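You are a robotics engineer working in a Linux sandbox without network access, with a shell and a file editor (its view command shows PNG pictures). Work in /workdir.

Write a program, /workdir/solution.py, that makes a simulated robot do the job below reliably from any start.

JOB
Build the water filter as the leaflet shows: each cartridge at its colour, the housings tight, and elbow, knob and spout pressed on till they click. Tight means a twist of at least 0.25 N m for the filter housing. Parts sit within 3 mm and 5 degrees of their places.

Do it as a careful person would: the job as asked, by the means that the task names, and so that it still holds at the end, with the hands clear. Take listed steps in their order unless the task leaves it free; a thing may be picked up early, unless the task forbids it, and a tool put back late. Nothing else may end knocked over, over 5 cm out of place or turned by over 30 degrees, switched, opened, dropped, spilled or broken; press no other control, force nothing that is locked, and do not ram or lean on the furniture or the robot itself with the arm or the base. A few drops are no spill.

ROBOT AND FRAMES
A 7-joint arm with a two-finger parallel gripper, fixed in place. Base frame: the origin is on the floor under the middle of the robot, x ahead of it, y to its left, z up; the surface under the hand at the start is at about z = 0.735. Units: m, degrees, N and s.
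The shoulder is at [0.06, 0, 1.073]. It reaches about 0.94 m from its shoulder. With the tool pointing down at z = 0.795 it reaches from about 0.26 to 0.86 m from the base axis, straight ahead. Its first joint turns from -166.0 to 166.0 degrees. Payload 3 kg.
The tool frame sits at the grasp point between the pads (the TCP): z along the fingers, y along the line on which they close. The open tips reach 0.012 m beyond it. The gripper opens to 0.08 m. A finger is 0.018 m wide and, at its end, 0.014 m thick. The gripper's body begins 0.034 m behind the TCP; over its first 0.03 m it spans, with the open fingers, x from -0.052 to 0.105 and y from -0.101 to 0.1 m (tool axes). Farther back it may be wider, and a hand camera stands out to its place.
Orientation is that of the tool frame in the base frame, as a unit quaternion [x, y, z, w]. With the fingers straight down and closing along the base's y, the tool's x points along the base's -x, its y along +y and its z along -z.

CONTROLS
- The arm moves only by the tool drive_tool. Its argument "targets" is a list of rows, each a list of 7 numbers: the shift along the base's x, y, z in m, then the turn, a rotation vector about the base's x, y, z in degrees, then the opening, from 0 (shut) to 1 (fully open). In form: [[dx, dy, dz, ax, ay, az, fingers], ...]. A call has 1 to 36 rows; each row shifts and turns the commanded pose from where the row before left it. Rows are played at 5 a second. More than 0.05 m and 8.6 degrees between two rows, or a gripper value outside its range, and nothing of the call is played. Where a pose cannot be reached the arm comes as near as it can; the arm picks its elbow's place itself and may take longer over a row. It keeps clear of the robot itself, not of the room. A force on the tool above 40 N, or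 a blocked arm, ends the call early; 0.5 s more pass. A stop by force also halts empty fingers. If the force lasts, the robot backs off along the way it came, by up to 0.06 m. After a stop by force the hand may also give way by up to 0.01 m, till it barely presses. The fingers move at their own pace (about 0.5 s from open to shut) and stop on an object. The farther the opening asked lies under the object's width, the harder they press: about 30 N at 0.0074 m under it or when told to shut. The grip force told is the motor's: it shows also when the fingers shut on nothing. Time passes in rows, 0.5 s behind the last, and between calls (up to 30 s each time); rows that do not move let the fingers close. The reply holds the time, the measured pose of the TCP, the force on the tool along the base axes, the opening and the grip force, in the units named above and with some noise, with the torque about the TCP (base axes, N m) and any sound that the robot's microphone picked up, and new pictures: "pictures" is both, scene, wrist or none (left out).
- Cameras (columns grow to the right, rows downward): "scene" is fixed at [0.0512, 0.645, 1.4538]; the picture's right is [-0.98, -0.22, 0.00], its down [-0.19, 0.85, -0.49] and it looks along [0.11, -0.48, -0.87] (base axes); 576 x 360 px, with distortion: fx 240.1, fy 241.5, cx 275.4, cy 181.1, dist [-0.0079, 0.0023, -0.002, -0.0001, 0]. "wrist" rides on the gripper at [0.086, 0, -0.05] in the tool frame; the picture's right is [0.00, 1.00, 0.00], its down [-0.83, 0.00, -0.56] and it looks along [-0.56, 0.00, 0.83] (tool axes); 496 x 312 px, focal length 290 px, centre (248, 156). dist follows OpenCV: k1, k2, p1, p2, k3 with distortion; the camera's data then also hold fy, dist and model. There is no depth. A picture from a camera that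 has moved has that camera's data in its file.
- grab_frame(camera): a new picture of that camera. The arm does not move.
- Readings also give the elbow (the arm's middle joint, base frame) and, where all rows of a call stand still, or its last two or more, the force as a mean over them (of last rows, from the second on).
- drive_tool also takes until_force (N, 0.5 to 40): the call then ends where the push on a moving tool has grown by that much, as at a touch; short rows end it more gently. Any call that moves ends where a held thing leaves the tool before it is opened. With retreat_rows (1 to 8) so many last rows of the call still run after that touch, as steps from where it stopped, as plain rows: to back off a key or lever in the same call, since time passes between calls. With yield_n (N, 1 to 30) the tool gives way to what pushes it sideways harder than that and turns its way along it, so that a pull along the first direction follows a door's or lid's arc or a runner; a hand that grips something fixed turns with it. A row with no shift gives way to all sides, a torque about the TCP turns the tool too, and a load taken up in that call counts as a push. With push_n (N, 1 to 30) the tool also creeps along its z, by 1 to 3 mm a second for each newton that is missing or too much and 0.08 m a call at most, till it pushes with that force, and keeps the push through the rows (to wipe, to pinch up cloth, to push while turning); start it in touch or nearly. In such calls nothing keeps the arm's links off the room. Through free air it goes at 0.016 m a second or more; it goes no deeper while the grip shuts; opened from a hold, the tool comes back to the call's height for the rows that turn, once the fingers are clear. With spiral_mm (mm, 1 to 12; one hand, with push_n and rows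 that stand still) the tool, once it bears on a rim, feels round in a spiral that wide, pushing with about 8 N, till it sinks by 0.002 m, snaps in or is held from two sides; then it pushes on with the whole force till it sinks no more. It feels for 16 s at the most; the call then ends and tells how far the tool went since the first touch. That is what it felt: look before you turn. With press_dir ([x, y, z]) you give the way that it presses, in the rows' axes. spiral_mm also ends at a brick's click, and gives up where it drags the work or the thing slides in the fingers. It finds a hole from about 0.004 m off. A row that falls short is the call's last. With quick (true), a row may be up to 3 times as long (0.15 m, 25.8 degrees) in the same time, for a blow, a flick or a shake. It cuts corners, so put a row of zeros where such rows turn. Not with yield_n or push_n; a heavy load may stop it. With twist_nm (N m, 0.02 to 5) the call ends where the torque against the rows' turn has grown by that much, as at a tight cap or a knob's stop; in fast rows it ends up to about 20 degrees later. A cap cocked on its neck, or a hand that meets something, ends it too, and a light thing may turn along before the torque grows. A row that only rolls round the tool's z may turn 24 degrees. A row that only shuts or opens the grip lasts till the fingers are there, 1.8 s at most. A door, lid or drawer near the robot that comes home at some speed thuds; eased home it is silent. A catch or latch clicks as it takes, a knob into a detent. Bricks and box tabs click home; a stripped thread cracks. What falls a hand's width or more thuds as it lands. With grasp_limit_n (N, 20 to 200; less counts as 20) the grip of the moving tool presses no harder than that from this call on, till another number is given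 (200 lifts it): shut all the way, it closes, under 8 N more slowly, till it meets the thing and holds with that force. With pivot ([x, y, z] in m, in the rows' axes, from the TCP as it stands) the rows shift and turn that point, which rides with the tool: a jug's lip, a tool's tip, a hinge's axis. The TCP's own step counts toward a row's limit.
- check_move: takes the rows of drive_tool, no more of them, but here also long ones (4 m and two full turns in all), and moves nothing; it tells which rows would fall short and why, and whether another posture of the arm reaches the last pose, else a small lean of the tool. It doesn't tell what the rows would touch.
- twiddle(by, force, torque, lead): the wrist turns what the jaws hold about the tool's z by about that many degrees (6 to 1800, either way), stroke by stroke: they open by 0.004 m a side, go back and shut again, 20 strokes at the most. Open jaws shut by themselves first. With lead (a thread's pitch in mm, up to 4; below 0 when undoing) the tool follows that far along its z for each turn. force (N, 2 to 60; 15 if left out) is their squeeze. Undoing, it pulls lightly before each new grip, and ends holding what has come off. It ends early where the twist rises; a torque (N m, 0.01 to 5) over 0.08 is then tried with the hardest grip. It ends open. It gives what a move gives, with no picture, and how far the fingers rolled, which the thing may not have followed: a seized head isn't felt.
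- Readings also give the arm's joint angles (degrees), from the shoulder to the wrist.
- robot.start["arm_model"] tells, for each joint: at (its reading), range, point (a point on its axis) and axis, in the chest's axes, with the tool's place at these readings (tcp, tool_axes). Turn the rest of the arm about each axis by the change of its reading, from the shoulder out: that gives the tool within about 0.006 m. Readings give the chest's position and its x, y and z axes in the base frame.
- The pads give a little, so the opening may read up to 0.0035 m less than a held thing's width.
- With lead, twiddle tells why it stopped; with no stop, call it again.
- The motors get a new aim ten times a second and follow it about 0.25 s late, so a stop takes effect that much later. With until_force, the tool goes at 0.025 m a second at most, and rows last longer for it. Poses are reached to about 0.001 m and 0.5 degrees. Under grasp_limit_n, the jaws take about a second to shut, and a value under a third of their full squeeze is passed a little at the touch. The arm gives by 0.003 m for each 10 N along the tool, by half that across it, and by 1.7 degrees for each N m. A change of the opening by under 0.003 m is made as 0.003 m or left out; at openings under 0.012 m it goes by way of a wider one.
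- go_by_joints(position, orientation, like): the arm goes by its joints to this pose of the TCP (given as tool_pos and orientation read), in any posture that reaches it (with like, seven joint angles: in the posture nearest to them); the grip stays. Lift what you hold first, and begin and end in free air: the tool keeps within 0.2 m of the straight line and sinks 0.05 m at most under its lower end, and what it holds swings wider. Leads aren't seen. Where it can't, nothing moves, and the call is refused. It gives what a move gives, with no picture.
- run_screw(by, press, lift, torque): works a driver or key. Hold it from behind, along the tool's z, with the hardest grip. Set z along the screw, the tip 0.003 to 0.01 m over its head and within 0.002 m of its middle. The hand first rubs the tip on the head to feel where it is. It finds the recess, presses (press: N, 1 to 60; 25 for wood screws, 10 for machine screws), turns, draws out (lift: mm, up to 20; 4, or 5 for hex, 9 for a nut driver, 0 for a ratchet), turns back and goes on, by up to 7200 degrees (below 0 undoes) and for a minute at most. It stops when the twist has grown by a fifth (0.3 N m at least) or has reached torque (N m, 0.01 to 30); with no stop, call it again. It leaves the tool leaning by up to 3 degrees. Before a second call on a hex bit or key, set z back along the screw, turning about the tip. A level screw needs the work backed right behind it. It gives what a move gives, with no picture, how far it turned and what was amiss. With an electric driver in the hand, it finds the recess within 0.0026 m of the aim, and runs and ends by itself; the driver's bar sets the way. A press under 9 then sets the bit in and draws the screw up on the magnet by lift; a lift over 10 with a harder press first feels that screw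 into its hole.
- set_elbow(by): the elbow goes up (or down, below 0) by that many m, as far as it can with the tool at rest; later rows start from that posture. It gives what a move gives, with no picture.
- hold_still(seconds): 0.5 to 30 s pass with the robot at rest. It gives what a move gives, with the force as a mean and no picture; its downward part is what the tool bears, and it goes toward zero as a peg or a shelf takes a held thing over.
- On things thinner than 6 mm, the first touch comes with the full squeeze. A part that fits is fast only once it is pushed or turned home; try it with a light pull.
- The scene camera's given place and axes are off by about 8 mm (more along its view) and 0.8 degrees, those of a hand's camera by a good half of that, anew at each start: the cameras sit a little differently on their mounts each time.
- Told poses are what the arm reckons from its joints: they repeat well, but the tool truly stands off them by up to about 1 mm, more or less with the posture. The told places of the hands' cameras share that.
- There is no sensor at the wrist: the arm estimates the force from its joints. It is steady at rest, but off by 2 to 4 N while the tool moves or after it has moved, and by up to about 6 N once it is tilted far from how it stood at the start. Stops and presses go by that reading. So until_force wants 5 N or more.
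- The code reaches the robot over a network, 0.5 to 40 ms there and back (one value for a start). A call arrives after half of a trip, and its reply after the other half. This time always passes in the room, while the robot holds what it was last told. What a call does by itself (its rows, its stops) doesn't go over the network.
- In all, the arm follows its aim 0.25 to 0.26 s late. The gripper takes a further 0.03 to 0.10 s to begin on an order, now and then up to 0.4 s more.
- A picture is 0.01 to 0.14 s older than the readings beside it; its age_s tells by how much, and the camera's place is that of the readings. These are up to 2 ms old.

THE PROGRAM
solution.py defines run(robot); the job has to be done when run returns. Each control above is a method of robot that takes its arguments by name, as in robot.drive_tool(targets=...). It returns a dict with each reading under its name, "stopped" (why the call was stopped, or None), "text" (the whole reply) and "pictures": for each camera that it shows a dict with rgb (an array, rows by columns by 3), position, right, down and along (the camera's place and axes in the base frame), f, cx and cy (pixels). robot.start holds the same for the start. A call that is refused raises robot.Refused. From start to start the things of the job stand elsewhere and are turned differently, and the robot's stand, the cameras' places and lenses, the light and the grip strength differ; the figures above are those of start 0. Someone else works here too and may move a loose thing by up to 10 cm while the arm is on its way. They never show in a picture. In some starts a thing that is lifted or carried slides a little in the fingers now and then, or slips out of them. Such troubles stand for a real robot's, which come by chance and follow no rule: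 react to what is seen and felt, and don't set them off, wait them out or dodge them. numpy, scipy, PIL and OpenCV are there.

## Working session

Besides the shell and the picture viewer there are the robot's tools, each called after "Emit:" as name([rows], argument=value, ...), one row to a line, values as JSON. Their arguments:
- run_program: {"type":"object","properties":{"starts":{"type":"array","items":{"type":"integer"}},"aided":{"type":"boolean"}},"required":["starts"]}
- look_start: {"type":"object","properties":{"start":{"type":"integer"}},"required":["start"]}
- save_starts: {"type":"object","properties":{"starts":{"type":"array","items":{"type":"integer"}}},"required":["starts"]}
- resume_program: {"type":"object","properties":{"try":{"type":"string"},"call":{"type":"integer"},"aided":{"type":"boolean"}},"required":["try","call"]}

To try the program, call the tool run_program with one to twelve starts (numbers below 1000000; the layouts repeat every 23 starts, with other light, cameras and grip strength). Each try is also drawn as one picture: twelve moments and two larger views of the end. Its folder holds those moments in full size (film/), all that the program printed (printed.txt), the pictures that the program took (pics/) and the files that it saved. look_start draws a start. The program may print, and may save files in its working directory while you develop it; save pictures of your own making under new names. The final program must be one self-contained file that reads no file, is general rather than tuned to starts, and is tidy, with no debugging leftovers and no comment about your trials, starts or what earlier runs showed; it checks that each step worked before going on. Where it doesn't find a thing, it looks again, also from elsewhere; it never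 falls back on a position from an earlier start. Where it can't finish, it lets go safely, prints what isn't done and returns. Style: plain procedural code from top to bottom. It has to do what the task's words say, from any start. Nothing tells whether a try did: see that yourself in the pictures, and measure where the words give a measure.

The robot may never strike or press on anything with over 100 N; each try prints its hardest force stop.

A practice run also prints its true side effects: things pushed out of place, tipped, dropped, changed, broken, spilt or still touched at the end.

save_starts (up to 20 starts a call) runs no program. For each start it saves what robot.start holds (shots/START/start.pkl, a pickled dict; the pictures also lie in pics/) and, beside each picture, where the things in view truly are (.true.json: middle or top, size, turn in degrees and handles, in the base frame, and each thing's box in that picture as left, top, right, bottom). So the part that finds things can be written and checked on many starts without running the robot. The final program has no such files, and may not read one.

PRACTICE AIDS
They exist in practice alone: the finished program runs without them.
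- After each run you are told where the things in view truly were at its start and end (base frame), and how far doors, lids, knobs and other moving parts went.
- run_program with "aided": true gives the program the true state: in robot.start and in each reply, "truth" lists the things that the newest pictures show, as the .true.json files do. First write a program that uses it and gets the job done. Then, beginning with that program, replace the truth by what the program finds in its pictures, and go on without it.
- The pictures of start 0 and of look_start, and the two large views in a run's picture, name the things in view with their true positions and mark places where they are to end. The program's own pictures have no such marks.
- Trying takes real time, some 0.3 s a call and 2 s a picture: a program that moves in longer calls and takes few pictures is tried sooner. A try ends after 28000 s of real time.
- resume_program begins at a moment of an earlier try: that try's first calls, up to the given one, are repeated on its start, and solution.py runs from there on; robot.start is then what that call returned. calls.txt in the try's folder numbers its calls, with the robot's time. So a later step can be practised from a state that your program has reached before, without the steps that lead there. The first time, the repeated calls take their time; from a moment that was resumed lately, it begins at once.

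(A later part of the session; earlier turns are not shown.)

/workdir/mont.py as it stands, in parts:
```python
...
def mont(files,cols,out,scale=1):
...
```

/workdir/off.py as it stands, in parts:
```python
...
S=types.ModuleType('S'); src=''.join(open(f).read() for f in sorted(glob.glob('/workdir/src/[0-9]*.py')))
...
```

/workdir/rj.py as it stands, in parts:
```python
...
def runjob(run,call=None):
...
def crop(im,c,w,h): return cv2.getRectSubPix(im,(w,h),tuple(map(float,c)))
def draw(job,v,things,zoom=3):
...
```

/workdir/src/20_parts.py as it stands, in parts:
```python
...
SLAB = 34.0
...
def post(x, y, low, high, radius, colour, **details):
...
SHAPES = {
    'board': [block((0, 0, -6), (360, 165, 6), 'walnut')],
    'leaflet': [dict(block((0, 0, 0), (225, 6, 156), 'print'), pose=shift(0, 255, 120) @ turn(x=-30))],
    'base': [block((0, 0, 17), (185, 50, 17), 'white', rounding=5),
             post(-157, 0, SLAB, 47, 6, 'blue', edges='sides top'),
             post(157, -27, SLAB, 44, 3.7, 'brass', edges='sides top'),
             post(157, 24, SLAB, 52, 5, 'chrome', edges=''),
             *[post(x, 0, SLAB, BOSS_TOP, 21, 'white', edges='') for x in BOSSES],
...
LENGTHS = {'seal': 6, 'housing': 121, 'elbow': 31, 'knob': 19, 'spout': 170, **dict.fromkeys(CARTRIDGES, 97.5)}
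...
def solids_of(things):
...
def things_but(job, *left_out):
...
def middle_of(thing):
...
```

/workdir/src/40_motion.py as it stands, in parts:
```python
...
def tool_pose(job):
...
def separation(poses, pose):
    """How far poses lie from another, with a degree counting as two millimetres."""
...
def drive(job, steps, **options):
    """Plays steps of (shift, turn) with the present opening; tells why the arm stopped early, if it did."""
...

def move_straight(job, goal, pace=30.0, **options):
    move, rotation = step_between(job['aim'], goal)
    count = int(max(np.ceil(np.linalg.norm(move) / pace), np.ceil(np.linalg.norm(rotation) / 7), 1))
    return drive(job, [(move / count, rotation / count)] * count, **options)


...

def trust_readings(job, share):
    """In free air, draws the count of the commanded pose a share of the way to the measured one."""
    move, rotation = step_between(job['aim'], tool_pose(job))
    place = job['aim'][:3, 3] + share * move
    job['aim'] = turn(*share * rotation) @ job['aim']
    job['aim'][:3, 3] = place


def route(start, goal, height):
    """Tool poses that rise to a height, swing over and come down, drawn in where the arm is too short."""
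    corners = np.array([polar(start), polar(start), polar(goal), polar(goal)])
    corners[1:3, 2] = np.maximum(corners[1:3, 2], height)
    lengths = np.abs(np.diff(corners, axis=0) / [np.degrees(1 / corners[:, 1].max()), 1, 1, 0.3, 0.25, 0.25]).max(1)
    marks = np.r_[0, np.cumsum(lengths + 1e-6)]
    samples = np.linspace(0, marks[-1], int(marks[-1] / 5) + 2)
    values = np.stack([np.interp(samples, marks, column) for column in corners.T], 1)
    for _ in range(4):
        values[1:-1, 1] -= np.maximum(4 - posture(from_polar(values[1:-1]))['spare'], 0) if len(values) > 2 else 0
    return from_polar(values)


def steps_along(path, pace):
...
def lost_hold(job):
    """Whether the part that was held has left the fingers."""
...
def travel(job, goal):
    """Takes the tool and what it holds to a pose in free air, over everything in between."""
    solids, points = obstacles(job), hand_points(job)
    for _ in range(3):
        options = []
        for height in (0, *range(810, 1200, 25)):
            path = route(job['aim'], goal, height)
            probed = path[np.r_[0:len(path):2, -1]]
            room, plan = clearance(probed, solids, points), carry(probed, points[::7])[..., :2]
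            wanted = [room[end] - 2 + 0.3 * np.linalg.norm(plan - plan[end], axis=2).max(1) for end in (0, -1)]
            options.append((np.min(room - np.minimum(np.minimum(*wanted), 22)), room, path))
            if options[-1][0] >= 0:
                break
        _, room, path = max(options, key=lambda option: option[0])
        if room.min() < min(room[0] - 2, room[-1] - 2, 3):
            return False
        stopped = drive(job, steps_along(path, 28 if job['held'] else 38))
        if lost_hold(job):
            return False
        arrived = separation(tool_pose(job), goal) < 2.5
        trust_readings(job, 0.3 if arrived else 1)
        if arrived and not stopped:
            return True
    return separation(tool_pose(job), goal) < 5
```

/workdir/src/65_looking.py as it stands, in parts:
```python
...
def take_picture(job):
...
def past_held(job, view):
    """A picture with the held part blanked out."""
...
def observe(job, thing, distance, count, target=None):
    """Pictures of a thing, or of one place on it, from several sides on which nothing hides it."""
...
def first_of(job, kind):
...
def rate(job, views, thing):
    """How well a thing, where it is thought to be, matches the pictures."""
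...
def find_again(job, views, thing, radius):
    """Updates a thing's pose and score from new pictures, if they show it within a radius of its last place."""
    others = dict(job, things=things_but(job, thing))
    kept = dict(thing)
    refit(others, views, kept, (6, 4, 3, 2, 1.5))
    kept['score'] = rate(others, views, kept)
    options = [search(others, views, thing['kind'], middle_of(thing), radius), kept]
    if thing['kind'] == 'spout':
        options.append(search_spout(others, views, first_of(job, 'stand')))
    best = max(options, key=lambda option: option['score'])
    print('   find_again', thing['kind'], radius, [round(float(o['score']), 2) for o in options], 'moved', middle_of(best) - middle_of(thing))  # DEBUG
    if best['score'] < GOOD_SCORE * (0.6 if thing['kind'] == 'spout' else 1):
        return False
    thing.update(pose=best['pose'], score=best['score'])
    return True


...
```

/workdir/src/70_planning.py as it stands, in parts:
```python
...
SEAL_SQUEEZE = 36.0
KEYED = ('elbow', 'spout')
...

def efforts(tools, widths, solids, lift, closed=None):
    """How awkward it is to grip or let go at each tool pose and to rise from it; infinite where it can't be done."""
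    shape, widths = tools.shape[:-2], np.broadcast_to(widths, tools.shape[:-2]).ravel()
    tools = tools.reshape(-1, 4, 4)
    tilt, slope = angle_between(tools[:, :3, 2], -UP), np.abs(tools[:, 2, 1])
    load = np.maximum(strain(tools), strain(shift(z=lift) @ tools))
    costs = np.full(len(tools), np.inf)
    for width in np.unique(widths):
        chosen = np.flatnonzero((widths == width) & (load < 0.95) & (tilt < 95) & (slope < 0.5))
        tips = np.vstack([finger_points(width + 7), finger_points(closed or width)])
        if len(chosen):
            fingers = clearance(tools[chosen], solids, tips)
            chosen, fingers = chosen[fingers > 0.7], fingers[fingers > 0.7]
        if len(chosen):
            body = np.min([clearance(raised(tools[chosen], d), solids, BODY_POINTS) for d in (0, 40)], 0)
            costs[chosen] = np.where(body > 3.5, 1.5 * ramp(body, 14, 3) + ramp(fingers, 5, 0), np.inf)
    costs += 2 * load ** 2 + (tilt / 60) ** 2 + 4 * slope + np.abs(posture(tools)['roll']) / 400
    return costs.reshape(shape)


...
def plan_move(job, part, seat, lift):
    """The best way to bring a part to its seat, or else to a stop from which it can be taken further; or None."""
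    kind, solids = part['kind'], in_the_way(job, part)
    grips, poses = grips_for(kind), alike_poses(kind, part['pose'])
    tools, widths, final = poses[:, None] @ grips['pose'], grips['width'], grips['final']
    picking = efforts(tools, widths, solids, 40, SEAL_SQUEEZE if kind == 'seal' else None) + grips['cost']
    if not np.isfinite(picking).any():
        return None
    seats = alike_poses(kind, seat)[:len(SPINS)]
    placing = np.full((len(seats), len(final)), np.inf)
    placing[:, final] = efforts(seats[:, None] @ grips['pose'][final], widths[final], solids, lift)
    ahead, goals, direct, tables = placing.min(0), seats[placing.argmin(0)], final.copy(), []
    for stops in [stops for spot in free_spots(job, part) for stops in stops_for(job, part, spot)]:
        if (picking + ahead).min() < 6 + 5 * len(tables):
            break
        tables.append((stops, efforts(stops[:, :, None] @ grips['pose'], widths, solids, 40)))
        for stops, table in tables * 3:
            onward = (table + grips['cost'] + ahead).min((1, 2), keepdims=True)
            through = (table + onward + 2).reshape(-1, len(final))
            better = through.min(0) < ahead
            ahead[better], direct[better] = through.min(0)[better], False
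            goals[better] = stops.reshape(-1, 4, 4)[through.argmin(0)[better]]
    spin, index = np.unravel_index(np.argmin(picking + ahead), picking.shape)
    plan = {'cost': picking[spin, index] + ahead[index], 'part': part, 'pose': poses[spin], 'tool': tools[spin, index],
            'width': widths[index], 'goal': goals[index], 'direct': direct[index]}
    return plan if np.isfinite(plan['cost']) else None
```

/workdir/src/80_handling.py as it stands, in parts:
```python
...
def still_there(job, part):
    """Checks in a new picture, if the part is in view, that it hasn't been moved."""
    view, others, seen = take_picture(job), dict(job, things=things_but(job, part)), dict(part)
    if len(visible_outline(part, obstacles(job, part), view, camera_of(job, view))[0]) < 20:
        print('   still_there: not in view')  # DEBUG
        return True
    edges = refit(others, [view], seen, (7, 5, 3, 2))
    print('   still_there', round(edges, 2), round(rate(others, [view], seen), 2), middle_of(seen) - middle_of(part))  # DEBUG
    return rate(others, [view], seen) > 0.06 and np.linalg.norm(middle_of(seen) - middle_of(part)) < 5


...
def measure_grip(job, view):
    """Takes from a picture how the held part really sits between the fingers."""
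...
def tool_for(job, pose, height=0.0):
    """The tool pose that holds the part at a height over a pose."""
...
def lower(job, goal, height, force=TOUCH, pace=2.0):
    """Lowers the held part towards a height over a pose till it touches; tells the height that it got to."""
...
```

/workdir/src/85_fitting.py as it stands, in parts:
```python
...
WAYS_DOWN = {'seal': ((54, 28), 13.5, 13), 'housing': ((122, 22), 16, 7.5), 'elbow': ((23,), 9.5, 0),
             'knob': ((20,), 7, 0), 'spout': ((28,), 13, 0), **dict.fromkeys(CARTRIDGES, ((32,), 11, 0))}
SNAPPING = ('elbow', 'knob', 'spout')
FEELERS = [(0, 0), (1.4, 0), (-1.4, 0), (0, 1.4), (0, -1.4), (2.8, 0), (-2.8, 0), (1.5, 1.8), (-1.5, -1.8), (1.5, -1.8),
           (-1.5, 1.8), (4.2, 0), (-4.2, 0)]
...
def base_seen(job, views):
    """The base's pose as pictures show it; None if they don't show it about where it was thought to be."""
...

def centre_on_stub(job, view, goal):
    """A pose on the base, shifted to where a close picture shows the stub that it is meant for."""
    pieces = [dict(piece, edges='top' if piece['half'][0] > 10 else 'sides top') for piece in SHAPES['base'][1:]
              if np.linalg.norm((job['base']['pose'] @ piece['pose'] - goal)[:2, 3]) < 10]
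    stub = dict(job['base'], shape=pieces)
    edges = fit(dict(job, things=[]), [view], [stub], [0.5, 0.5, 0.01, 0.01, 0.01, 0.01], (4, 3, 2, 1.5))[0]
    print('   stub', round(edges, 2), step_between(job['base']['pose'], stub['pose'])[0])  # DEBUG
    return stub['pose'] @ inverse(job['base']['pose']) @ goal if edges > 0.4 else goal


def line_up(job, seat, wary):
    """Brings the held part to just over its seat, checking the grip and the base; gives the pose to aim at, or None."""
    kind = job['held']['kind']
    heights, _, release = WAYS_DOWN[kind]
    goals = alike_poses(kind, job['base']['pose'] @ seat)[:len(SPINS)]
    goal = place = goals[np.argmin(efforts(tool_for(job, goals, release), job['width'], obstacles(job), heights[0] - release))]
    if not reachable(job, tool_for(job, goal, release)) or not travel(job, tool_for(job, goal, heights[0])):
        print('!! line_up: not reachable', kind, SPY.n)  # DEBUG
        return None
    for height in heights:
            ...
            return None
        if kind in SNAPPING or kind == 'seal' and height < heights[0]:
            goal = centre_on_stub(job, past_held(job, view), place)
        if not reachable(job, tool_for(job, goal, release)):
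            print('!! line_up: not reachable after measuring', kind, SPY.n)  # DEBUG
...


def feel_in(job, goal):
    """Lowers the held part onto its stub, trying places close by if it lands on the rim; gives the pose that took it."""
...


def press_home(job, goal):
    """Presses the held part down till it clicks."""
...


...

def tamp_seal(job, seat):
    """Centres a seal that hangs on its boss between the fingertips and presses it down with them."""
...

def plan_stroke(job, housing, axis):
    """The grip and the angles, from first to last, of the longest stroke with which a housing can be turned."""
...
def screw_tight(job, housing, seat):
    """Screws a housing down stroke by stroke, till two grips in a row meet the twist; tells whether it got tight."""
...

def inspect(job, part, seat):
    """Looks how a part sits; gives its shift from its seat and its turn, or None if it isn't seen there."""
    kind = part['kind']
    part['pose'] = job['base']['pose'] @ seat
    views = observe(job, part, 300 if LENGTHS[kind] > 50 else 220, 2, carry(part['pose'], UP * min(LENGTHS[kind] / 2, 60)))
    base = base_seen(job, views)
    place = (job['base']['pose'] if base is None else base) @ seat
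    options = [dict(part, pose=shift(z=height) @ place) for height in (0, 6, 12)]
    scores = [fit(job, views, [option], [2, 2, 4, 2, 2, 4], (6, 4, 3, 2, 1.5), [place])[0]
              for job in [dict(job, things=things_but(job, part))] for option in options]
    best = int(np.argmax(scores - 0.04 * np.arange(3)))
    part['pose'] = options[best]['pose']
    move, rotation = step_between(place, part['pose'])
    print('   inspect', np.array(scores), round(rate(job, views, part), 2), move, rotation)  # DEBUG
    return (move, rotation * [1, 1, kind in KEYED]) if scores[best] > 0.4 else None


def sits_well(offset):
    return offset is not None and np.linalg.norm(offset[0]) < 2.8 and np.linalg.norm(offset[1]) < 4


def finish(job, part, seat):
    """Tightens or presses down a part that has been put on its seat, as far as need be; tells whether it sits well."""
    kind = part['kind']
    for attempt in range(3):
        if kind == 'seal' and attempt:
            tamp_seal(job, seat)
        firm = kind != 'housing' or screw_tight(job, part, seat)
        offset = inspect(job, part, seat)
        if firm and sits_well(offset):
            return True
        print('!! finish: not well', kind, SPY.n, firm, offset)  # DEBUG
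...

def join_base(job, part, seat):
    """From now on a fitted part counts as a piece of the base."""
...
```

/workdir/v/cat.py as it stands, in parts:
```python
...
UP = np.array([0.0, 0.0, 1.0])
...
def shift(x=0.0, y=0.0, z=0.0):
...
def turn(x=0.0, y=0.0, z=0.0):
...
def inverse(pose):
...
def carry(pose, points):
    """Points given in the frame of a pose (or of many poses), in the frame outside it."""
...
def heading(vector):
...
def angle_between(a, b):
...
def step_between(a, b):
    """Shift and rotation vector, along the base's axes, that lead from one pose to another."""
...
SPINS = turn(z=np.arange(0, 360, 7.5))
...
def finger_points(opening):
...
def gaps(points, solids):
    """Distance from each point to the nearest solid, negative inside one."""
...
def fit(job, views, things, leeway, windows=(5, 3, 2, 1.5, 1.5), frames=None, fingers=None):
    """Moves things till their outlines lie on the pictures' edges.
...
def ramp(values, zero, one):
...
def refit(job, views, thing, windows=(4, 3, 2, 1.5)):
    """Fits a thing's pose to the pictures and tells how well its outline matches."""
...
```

View /workdir/v/a.png

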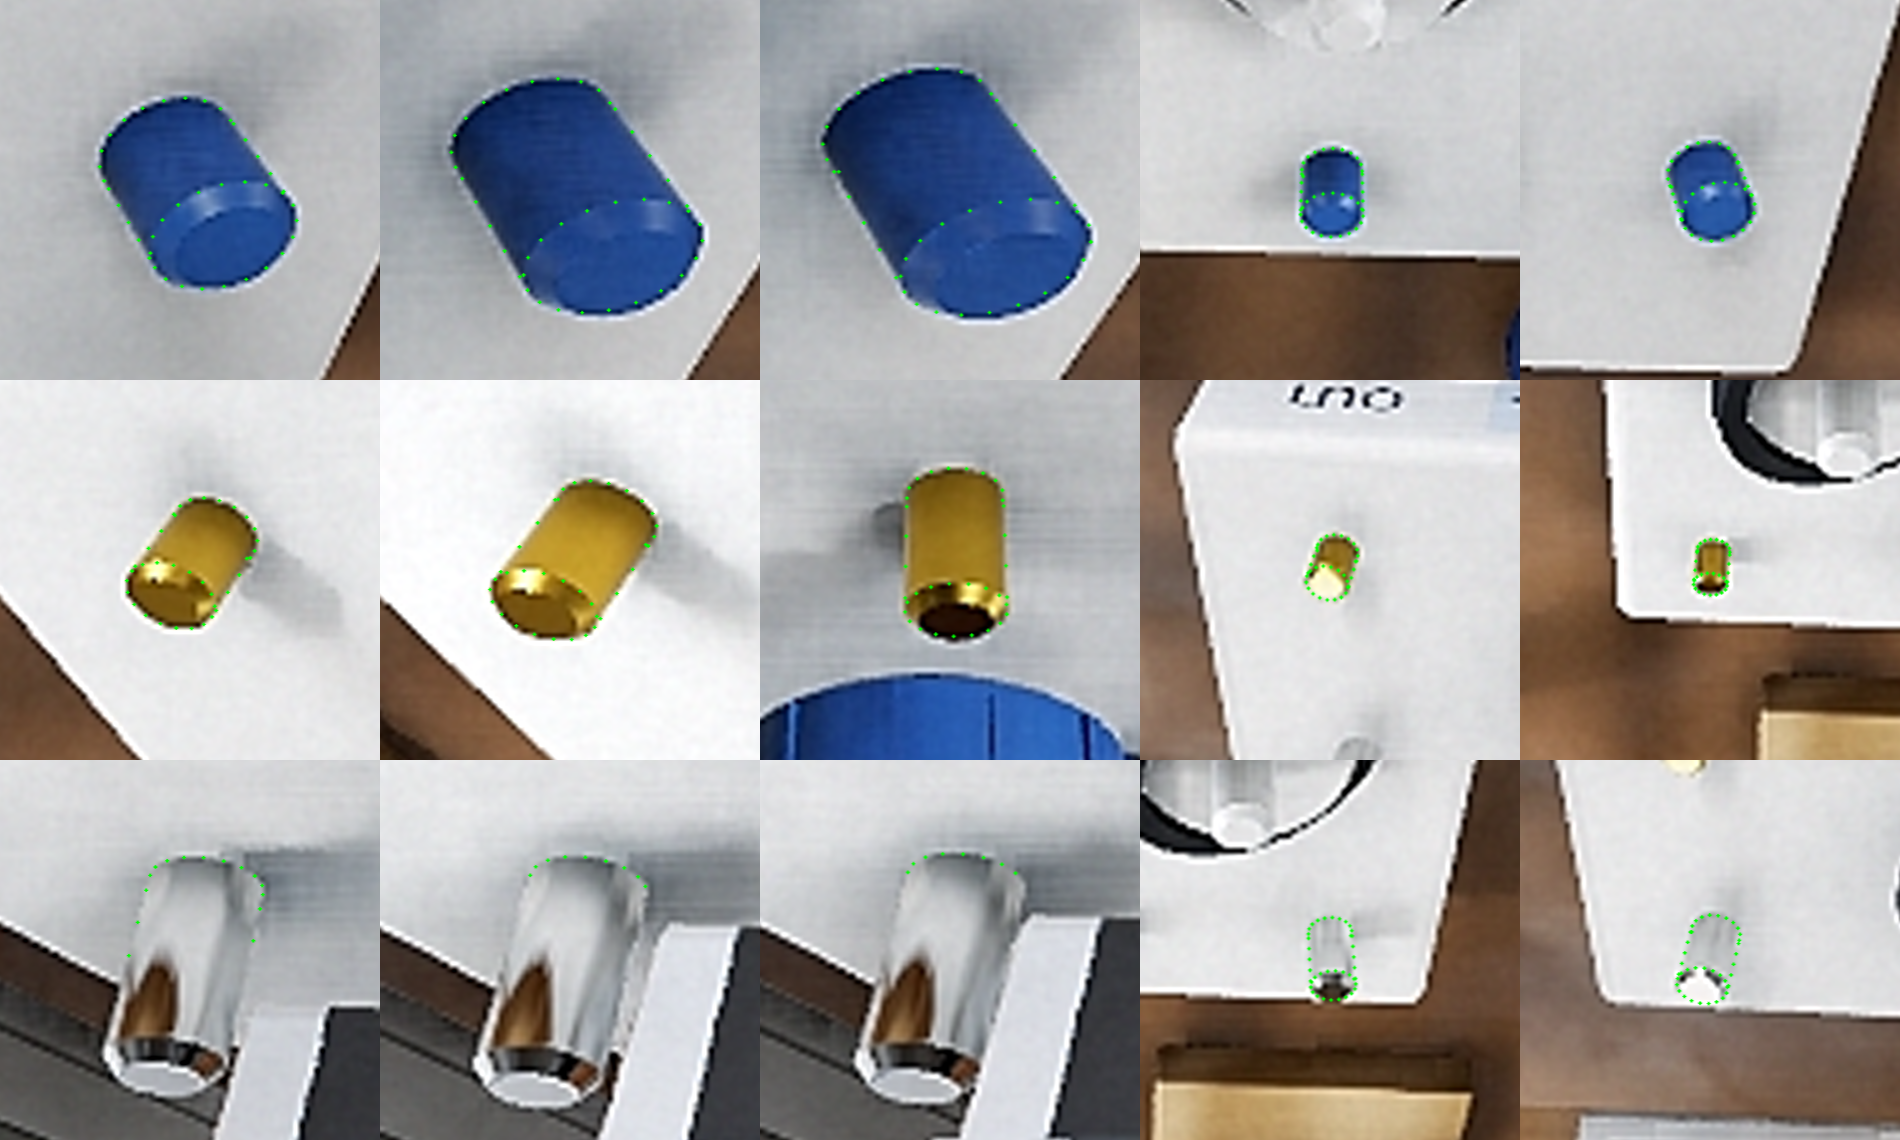

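```bash
cd /workdir && python3 - <<'E'
def sub(p,*pairs):
    s=open(p).read()
    for a,b in pairs:
        assert a in s,(p,a)
        s=s.replace(a,b)
    open(p,'w').write(s)
def cut(p,start,end,new):
    s=open(p).read(); a=s.index(start); b=s.index(end,a) if end else len(s); open(p,'w').write(s[:a]+new+s[b:])
open('ed.py','w').write('''def sub(p,*pairs):
    s=open(p).read()
    for a,b in pairs:
        assert a in s,(p,a)
        s=s.replace(a,b)
    open(p,'w').write(s)
def cut(p,start,end,new):
    s=open(p).read(); a=s.index(start); b=s.index(end,a) if end else len(s); open(p,'w').write(s[:a]+new+s[b:])
''')
sub('src/20_parts.py',("post(-157, 0, SLAB, 47, 6, 'blue', edges='sides top')","post(-157, 0, SLAB, 46.5, 6.1, 'blue')"),
 ("post(157, -27, SLAB, 44, 3.7, 'brass', edges='sides top')","post(157, -27, SLAB, 44, 3.7, 'brass')"),
 ("post(157, 24, SLAB, 52, 5, 'chrome', edges='')","post(157, 24, SLAB, 50, 5, 'chrome', edges='')"))
cut('src/40_motion.py','def move_straight(','def route(','''def trust_readings(job, share):
    """In free air, draws the count of the commanded pose a share of the way to the measured one."""
    move, rotation = step_between(job['aim'], tool_pose(job))
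    place = job['aim'][:3, 3] + share * move
    job['aim'] = turn(*share * rotation) @ job['aim']
    job['aim'][:3, 3] = place


def move_straight(job, goal, pace=30.0, **options):
    move, rotation = step_between(job['aim'], goal)
    count = int(max(np.ceil(np.linalg.norm(move) / pace), np.ceil(np.linalg.norm(rotation) / 7), 1))
    stopped = drive(job, [(move / count, rotation / count)] * count, **options)
    trust_readings(job, 0 if stopped else 0.4)
    return stopped


def rise(job, height, **options):
    return move_straight(job, shift(z=height) @ job['aim'], 12, **options)


''')
sub('src/40_motion.py',("""        arrived = separation(tool_pose(job), goal) < 2.5
        trust_readings(job, 0.3 if arrived else 1)""","""        arrived = separation(tool_pose(job), goal) < 3
        trust_readings(job, 0.75 if arrived else 1)"""))
sub('src/70_planning.py',("def efforts(tools, widths, solids, lift, closed=None)","def efforts(tools, widths, solids, lift)"),
 ("finger_points(closed or width)","finger_points(width)"),
 ("""    picking = efforts(tools, widths, solids, 40, SEAL_SQUEEZE if kind == 'seal' else None) + grips['cost']
""","""    picking = efforts(tools, widths, solids, 40) + grips['cost']
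    rest = first_of(job, 'rest')
    if kind == 'seal' and gaps(middle_of(part), solids_of([rest])) < 8:
        picking[(np.abs(tools[..., :3, 1] @ rest['pose'][:3, 0]) > 0.08) & (grips['pose'][:, 2, 3] < 12)] = np.inf
"""))
sub('src/80_handling.py',("""    edges = refit(others, [view], seen, (7, 5, 3, 2))
""","""    edges = fit(others, [view], [seen], [3, 3, 0.01, 0.01, 0.01, 0.01], (7, 5, 3, 2))[0]
"""))
sub('src/65_looking.py',("""    refit(others, views, kept, (6, 4, 3, 2, 1.5))
    kept['score'] = rate(others, views, kept)
""","""    edges = refit(others, views, kept, (6, 4, 3, 2, 1.5))
    kept['score'] = rate(others, views, kept) + 0.15 * ramp(edges, 0.65, 0.8)
"""))
p='src/85_fitting.py'
cut(p,'def tamp_seal(','def plan_stroke(','')
sub(p,("dict(piece, edges='top' if piece['half'][0] > 10 else 'sides top')","dict(piece, edges=EDGES_UP_CLOSE[piece['half'][0]])"))
cut(p,'def centre_on_stub(','def line_up(','''def centre_on_stub(job, view, goal):
    """A pose on the base, shifted to where a close picture shows the stub or boss that it is meant for."""
    pieces = [dict(piece, edges='top' if piece['colour'] == 'white' else 'sides foot top') for piece in SHAPES['base'][1:]
              if np.linalg.norm((job['base']['pose'] @ piece['pose'] - goal)[:2, 3]) < 10]
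    stub = dict(job['base'], shape=pieces[:1])
    edges = fit(dict(job, things=[]), [view], [stub], [1, 1, 0.01, 0.01, 0.01, 0.01], (5, 3, 2, 1.5))[0]
    print('   stub', round(edges, 2), step_between(job['base']['pose'], stub['pose'])[0])  # DEBUG
    return stub['pose'] @ inverse(job['base']['pose']) @ goal if edges > 0.45 else goal


''')
sub(p,("""        if kind in SNAPPING or kind == 'seal' and height < heights[0]:
            goal = centre_on_stub(job, past_held(job, view), place)
""","""        if kind in (*SNAPPING, 'seal') and height == heights[0]:
            goal = centre_on_stub(job, past_held(job, view), goal)
"""),("goal = place = goals[","goal = goals["))
cut(p,'def feel_in(','def press_home(','''def over_rim(job, goal):
    """Lowers a seal a little way over its boss, and looks that it has stayed level, as it does if it clears the rim."""
    if lower(job, goal, 13.5) > 15.5:
        return False
    measure_grip(job, take_picture(job))
    return angle_between(job['held']['pose'][:3, 2], goal[:3, 2]) < 4


def feel_in(job, goal):
    """Lowers the held part onto its stub, trying places close by if it lands on the rim; gives the pose that took it."""
    kind = job['held']['kind']
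    heights, entered, release = WAYS_DOWN[kind]
    across = turn(z=heading(job['aim'][:3, 1]) - 90)
    for number, offset in enumerate(FEELERS):
        trial = shift(*carry(across, (*offset, 0))) @ goal
        if number:
            rise(job, max(heights[-1] - 4 - (job['held']['pose'] - goal)[2, 3], 4))
            if kind == 'seal' or number % 4 == 1:
                measure_grip(job, take_picture(job))
            move_straight(job, tool_for(job, trial, heights[-1] - 4))
        if (kind != 'seal' or over_rim(job, trial)) and lower(job, trial, release - 7) < entered:
            return None if lost_hold(job) else trial
        if lost_hold(job):
            break
    return None


''')
cut(p,'def inspect(','def join_base(','''def inspect(job, part, seat):
    """Looks whether a part sits well on its seat, and leaves it with the pose in which it is seen."""
    kind, base = part['kind'], job['base']
    part['pose'] = base['pose'] @ seat
    views = observe(job, part, 300 if LENGTHS[kind] > 50 else 220, 2, carry(part['pose'], UP * min(LENGTHS[kind] / 2, 60)))
    seen = base_seen(job, views)
    seen = base['pose'] if seen is None else seen
    base['pose'] = shift(*0.4 * (seen - base['pose'])[:2, 3]) @ base['pose']
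    place, starts = seen @ seat, list(shift(z=[0, 6, 12]))
    if kind == 'seal':
        starts += list(shift(z=11) @ SPINS[::6] @ turn(y=20))
    options, others = [dict(part, pose=place @ start) for start in starts], dict(job, things=things_but(job, part))
    scores = np.array([fit(others, views, [option], [2, 2, 4, 2, 2, 4], (6, 4, 3, 2, 1.5), [place])[0] for option in options])
    best = np.argmax(scores - 0.04 * (np.arange(len(scores)) > 0))
    part['pose'] = options[best]['pose']
    print('   inspect', scores, round(rate(job, views, part), 2), *step_between(place, part['pose']))  # DEBUG
    askew = [angle_between(part['pose'][:3, axis], place[:3, axis]) for axis in ((0, 2) if kind in KEYED else (2,))]
    return scores[best] > 0.45 and np.linalg.norm((part['pose'] - place)[:3, 3]) < 2.8 and max(askew) < 4


def finish(job, part, seat):
    """Tightens a part that has been put on its seat, if it is a housing, and tells whether it then sits well."""
    for _ in range(2):
        firm = part['kind'] != 'housing' or screw_tight(job, part, seat)
        if inspect(job, part, seat) and firm:
            return True
        print('!! finish: not well', part['kind'], SPY.n, firm)  # DEBUG
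    return False


''')
E
cat > t_grip.py <<'E'
from rj import *
import io,contextlib
ims=[]
for run,C in (('017_start2',[(17,'seal',0,3.5,0),(25,'seal',0,3.5,0),(33,'seal',-5,3.5,0)]),('019_start2',[(17,'seal',0,3.5,0),(31,'seal',5,13.5,0),(39,'seal',-5,13.5,0),(105,'elbow',15,24.5,-190),(110,'elbow',50,24.5,-160),(117,'knob',-15,16.5,0)])):
  V,at=runjob(run)
  for k,kind,t,h,y in C:
    v=V[k]; job=at(v['log']['call']); g0=S.inverse(S.shift(z=h)@S.turn(z=y)@S.turn(y=t)@S.DOWN)
    part=min([x for x in job['things'] if x['kind']==kind],key=lambda x:0); job['held']=part
    out=[]
    for d in [(0,0,0),(0,-4,0),(0,-8,0),(3,0,0),(-3,0,0),(0,0,8),(0,0,-8)]:
        job['grip']=S.shift(d[0],0,d[1])@S.turn(y=d[2])@g0
        with contextlib.redirect_stdout(io.StringIO()) as f: S.measure_grip(job,v)
        m,r=S.step_between(g0,job['grip']); out.append(f"{m[0]:.1f},{m[2]:.1f},{r[1]:.1f}({f.getvalue().split()[1]},{f.getvalue().split()[3]})")
        if d==(0,0,0): ims.append(crop(draw(job,v,[part],3),(744,740),600,380)); g=job['grip']
    print(k,kind,' | '.join(out),flush=True)
mont(ims,3,'v/a.png',1)
E
time python3 t_grip.py
```

```text
17 seal -0.5,2.7,0.4(0.71,0.86) | -0.2,2.5,0.6(0.71,0.55) | 1.2,1.5,1.7(0.75,0.47) | 0.4,2.1,1.0(0.76,0.2) | -0.6,2.8,0.3(0.71,0.54) | -0.3,2.6,0.6(0.71,0.4) | -0.5,2.7,0.4(0.71,0.3)
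25 seal -2.4,1.5,0.3(0.74,0.18) | -2.6,1.6,0.2(0.75,0.8) | 1.4,-5.7,-7.9(0.65,0.53) | -2.7,1.7,0.1(0.75,0.41) | -2.7,1.7,0.1(0.75,0.65) | -2.7,1.7,0.1(0.75,0.57) | -3.0,1.9,-0.0(0.75,0.38)
33 seal 0.0,-0.6,2.7(0.72,0.34) | 2.4,-2.2,3.6(0.84,0.68) | 0.2,-0.7,2.7(0.74,0.49) | -0.4,-0.3,2.5(0.63,0.41) | -0.2,-0.4,2.6(0.72,0.35) | -0.6,-0.2,2.5(0.67,0.41) | -0.2,-0.4,2.5(0.75,0.42)
17 seal 2.7,1.9,1.8(0.74,0.83) | 2.0,2.4,1.3(0.67,0.82) | 4.3,-3.1,-5.9(0.91,0.4) | 2.3,2.2,1.5(0.7,0.31) | 1.9,2.5,1.2(0.67,0.61) | 2.3,2.2,1.5(0.7,0.67) | 2.0,2.4,1.3(0.67,0.37)
31 seal 0.8,-0.5,0.9(0.83,0.02) | 0.7,-0.4,0.8(0.84,0.63) | 0.7,-0.4,0.9(0.84,0.8) | 0.8,-0.5,0.9(0.85,0.37) | 0.6,-0.3,0.8(0.84,0.54) | 0.7,-0.4,0.9(0.84,0.39) | 0.7,-0.4,0.9(0.85,0.25)
39 seal -0.1,0.3,-0.2(0.85,0.07) | -0.1,0.3,-0.1(0.84,0.67) | -0.1,0.4,-0.2(0.83,0.73) | -0.2,0.4,-0.3(0.85,0.51) | -0.2,0.4,-0.3(0.84,0.67) | -0.2,0.4,-0.3(0.85,0.55) | -0.2,0.4,-0.3(0.86,0.34)
105 elbow -1.5,0.8,3.2(0.75,0.23) | 1.9,-3.1,0.8(0.7,0.39) | 2.6,-3.9,0.4(0.65,0.37) | -0.9,0.3,3.1(0.75,0.51) | -0.8,-0.0,2.6(0.75,0.18) | -2.6,2.2,4.3(0.8,0.31) | -0.9,-1.2,-7.1(0.55,0.23)
110 elbow -0.0,-0.1,-0.1(0.4,0.0) | 2.0,-2.0,-0.4(0.45,0.43) | 3.3,-3.2,-0.6(0.4,0.43) | 1.8,-1.8,-0.4(0.45,0.25) | -2.6,1.8,-0.3(0.45,0.37) | 1.4,-1.2,7.2(0.3,0.17) | -2.6,-3.3,-8.0(0.0,0.1)
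117 knob -0.4,-1.1,-0.2(0.78,0.23) | 1.2,-2.9,-1.5(0.83,0.47) | 1.2,-2.9,-1.6(0.74,0.11) | 1.9,-3.3,-1.5(0.74,0.4) | -0.5,-1.7,-2.8(0.74,0.35) | -1.6,1.9,6.4(0.64,0.1) | 0.9,-2.8,-2.7(0.61,0.22)
real	0m3.677s
user	0m2.532s
sys	0m1.328s
```

View /workdir/v/a.png

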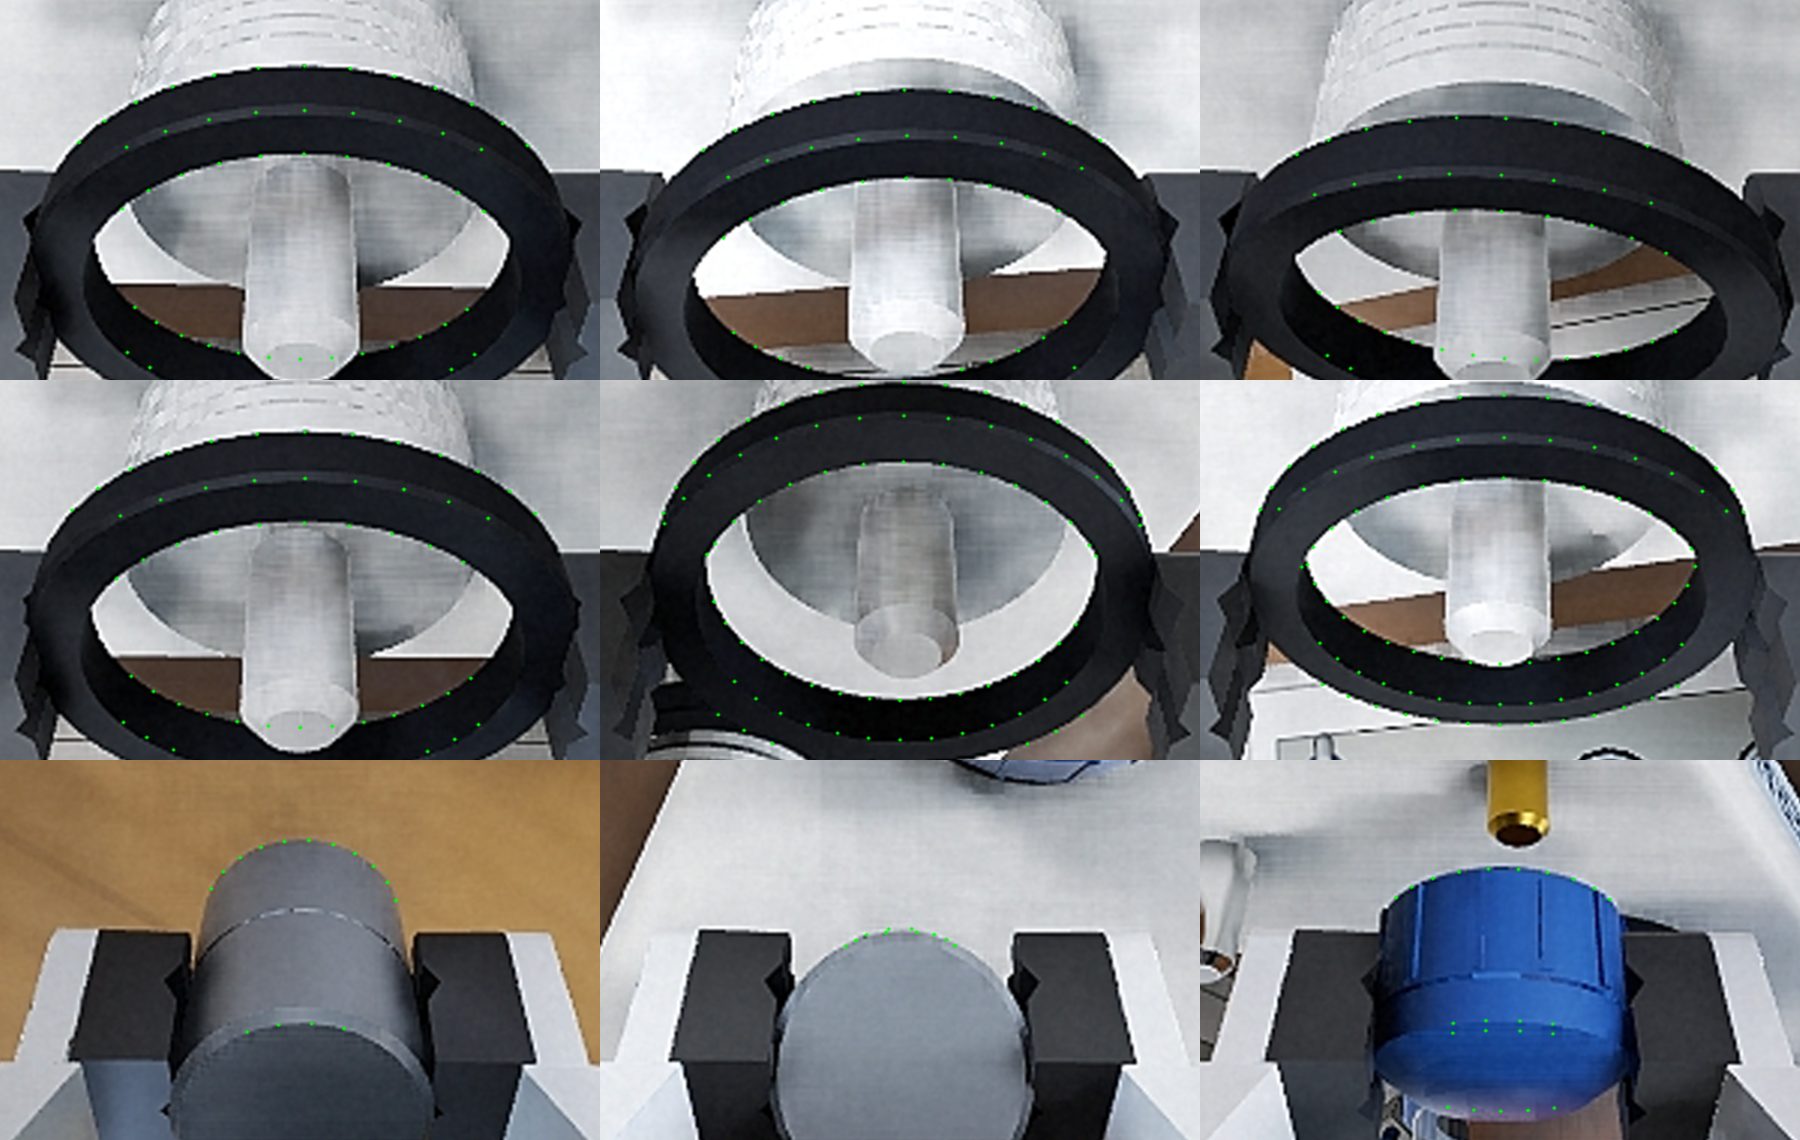

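```bash
cd /workdir && ls && wc -l src/*.py && cat build.sh ed.py && cat src/00*.py src/10_frames.py src/20_parts.py
```

```text
__pycache__
a.txt
b.txt
ba.py
build.sh
dbg2.py
dbg3.py
dbg4.py
dbg5.py
dbg_plan.py
ed.py
exp_common.py
geo.py
geo1.py
geo2.py
he.npy
lay.py
lib0.py
mont.py
off.py
ortho.py
pics
rj.py
runs
see.py
seelog.py
shots
showtruth.py
solution.py
src
src_bak1
src_bak2
start0
t1.py
t2.py
t_cal.py
t_cmd.py
t_find.py
t_grip.py
t_plan.py
t_shape.py
t_stub.py
v
   72 src/10_frames.py
   82 src/20_parts.py
  110 src/30_arm.py
  139 src/40_motion.py
  199 src/50_pictures.py
  215 src/60_finding.py
  151 src/65_looking.py
  156 src/70_planning.py
  137 src/80_handling.py
  199 src/85_fitting.py
   75 src/90_run.py
   55 src/dev.py
   31 src/exp_survey.py
 1621 total
#!/bin/bash
cd /workdir
case $1 in
 final) cat src/[0-9]*.py | grep -v '# DEBUG' > solution.py;;
 dev) cat src/[0-9]*.py src/dev.py > solution.py;;
 resume) (cat src/[0-9]*.py src/dev.py; echo "RESUME = ('/workdir/runs/$2', $3)") > solution.py;;
 *) cat "$@" src/dev.py > solution.py;;
esac
python3 -m py_compile solution.py
def sub(p,*pairs):
    s=open(p).read()
    for a,b in pairs:
        assert a in s,(p,a)
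        s=s.replace(a,b)
    open(p,'w').write(s)
def cut(p,start,end,new):
    s=open(p).read(); a=s.index(start); b=s.index(end,a) if end else len(s); open(p,'w').write(s[:a]+new+s[b:])
"""Builds the water filter: seals, cartridges, housings, elbow, knob and spout, in that order.

Lengths are in millimetres and angles in degrees. A pose is a 4 x 4 matrix in the robot's base
frame; a part's own frame sits in the middle of its foot, with z along its axis.
"""
from functools import partial

import cv2
import numpy as np
from scipy.spatial.transform import Rotation

# ---------------------------------------------------------------------------- poses

UP = np.array([0.0, 0.0, 1.0])
DOWN = np.diag([-1.0, 1.0, -1.0, 1.0])


def unit(v):
    return v / (np.linalg.norm(v, axis=-1, keepdims=True) + 1e-12)


def wrap(angle):
    return (angle + 180) % 360 - 180


def shift(x=0.0, y=0.0, z=0.0):
    offset = np.stack(np.broadcast_arrays(x, y, z), -1)
    pose = np.tile(np.eye(4), offset.shape[:-1] + (1, 1))
    pose[..., :3, 3] = offset
    return pose


def turn(x=0.0, y=0.0, z=0.0):
    vector = np.stack(np.broadcast_arrays(x, y, z), -1).astype(float)
    pose = np.tile(np.eye(4), vector.shape[:-1] + (1, 1))
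    matrices = Rotation.from_rotvec(vector.reshape(-1, 3), degrees=True).as_matrix()
    pose[..., :3, :3] = matrices.reshape(vector.shape[:-1] + (3, 3))
    return pose


def inverse(pose):
    return np.linalg.inv(pose)


def carry(pose, points):
    """Points given in the frame of a pose (or of many poses), in the frame outside it."""
    points = np.asarray(points, float)
    if points.ndim == 1:
        return pose[..., :3, :3] @ points + pose[..., :3, 3]
    return points @ np.swapaxes(pose[..., :3, :3], -1, -2) + pose[..., None, :3, 3]


def heading(vector):
    return np.degrees(np.arctan2(vector[..., 1], vector[..., 0]))


def angle_between(a, b):
    return np.degrees(np.arccos(np.clip(np.sum(unit(a) * unit(b), -1), -1, 1)))


def step_between(a, b):
    """Shift and rotation vector, along the base's axes, that lead from one pose to another."""
    rotation = Rotation.from_matrix(b[:3, :3] @ a[:3, :3].T)
    return b[:3, 3] - a[:3, 3], rotation.as_rotvec(degrees=True)


def grid(*axes):
    return [values.ravel() for values in np.meshgrid(*axes, indexing='ij')]


SPINS = turn(z=np.arange(0, 360, 7.5))

# ---------------------------------------------------------------------------- the things

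TABLE = 735.0
BOARD = 747.0
SLAB = 34.0
BOSS_TOP = 52.0
BOSSES = (-90.0, 0.0, 90.0)


def tube(start, end, radius, colour, bore=0.0, edges='sides foot top'):
    """A cylinder; edges names those of its outlines that show well in a picture."""
    start, end = np.array(start, float), np.array(end, float)
    swing = unit(np.cross(UP, end - start)) * angle_between(UP, end - start)
    return {'pose': shift(*(start + end) / 2) @ turn(*swing), 'half': (radius, np.linalg.norm(end - start) / 2),
            'bore': bore, 'colour': colour, 'edges': edges}


def post(x, y, low, high, radius, colour, **details):
    return tube((x, y, low), (x, y, high), radius, colour, **details)


def block(middle, half, colour, rounding=0.0):
    return {'pose': shift(*middle), 'half': half, 'rounding': rounding, 'colour': colour, 'edges': 'outline'}


def spout_shape():
    arc = [(0, -35 + 35 * np.cos(a), 130 + 35 * np.sin(a)) for a in np.radians(np.arange(0, 180, 20))]
    line = [(0, 0, 38)] + arc + [(0, -70, 130), (0, -70, 111)]
    return [post(0, 0, 0, 30, 12.5, 'chrome', edges='sides foot')] + [
        tube(a, b, 5, 'chrome', edges='sides') for a, b in zip(line, line[1:])]


SHAPES = {
    'board': [block((0, 0, -6), (360, 165, 6), 'walnut')],
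    'leaflet': [dict(block((0, 0, 0), (225, 6, 156), 'print'), pose=shift(0, 255, 120) @ turn(x=-30))],
    'base': [block((0, 0, 17), (185, 50, 17), 'white', rounding=5),
             post(-157, 0, SLAB, 46.5, 6.1, 'blue'),
             post(157, -27, SLAB, 44, 3.7, 'brass'),
             post(157, 24, SLAB, 50, 5, 'chrome', edges=''),
             *[post(x, 0, SLAB, BOSS_TOP, 21, 'white', edges='') for x in BOSSES],
             *[post(x, 0, BOSS_TOP, 72, 5.7, 'white', edges='') for x in BOSSES]],
    'rest': [block((0, 0, 6), (125, 16, 6), 'white')],
    'stand': [block((0, 0, 6), (45, 45, 6), 'pine'), post(0, 0, 12, 31, 4, 'pine', edges='')],
    'seal': [post(0, 0, 0.3, 5.7, 28.3, 'black', bore=22.6, edges='foot top bore')],
    'sediment': [post(0, 0, 0, 97.5, 17.3, 'white', bore=7.5, edges='sides foot top bore')],
    'carbon': [post(0, 0, 0, 97.5, 17.3, 'black', bore=7.5)],
    'mineral': [post(0, 0, 0, 97.5, 17.3, 'orange', bore=7.5, edges='sides foot top bore')],
    'housing': [post(0, 0, 0, 19.3, 28.8, 'blue', bore=23),
                post(0, 0, 19.3, 112, 26.8, 'clear', edges='sides'),
                post(0, 0, 112, 121, 22, 'clear', edges='')],
    'elbow': [post(0, 0, 0.4, 31.2, 12.9, 'grey'),
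              tube((-20.2, 0, 23.6), (-12, 0, 23.6), 6.5, 'grey', edges='sides'),
              tube((-23.9, 0, 23.6), (-20.2, 0, 23.6), 7, 'blue')],
    'knob': [post(0, 0, 0.6, 16.1, 13.5, 'blue')],
    'spout': spout_shape(),
}
CARTRIDGES = ('sediment', 'carbon', 'mineral')
LENGTHS = {'seal': 6, 'housing': 121, 'elbow': 31, 'knob': 19, 'spout': 170, **dict.fromkeys(CARTRIDGES, 97.5)}
CORE_HEIGHTS = {'base': 30, 'rest': 6, 'stand': 10, 'housing': 28, 'knob': 10, 'elbow': 13, 'spout': 9}


def new_thing(kind, pose):
    return {'kind': kind, 'shape': SHAPES[kind], 'pose': pose, 'score': 0.0}


def solids_of(things):
    return [dict(piece, pose=thing['pose'] @ piece['pose']) for thing in things for piece in thing['shape']]


def things_but(job, *left_out):
    return [thing for thing in job['things'] if all(thing is not other for other in left_out)]


def middle_of(thing):
    return carry(thing['pose'], UP * LENGTHS.get(thing['kind'], SLAB) / 2)


def obstacles(job, *left_out):
    table = block((700, 0, TABLE - 100), (3000, 3000, 100), 'pine')
    return [table] + solids_of(things_but(job, job['held'], *left_out))

cat: 'src/00*.py': No such file or directory
```

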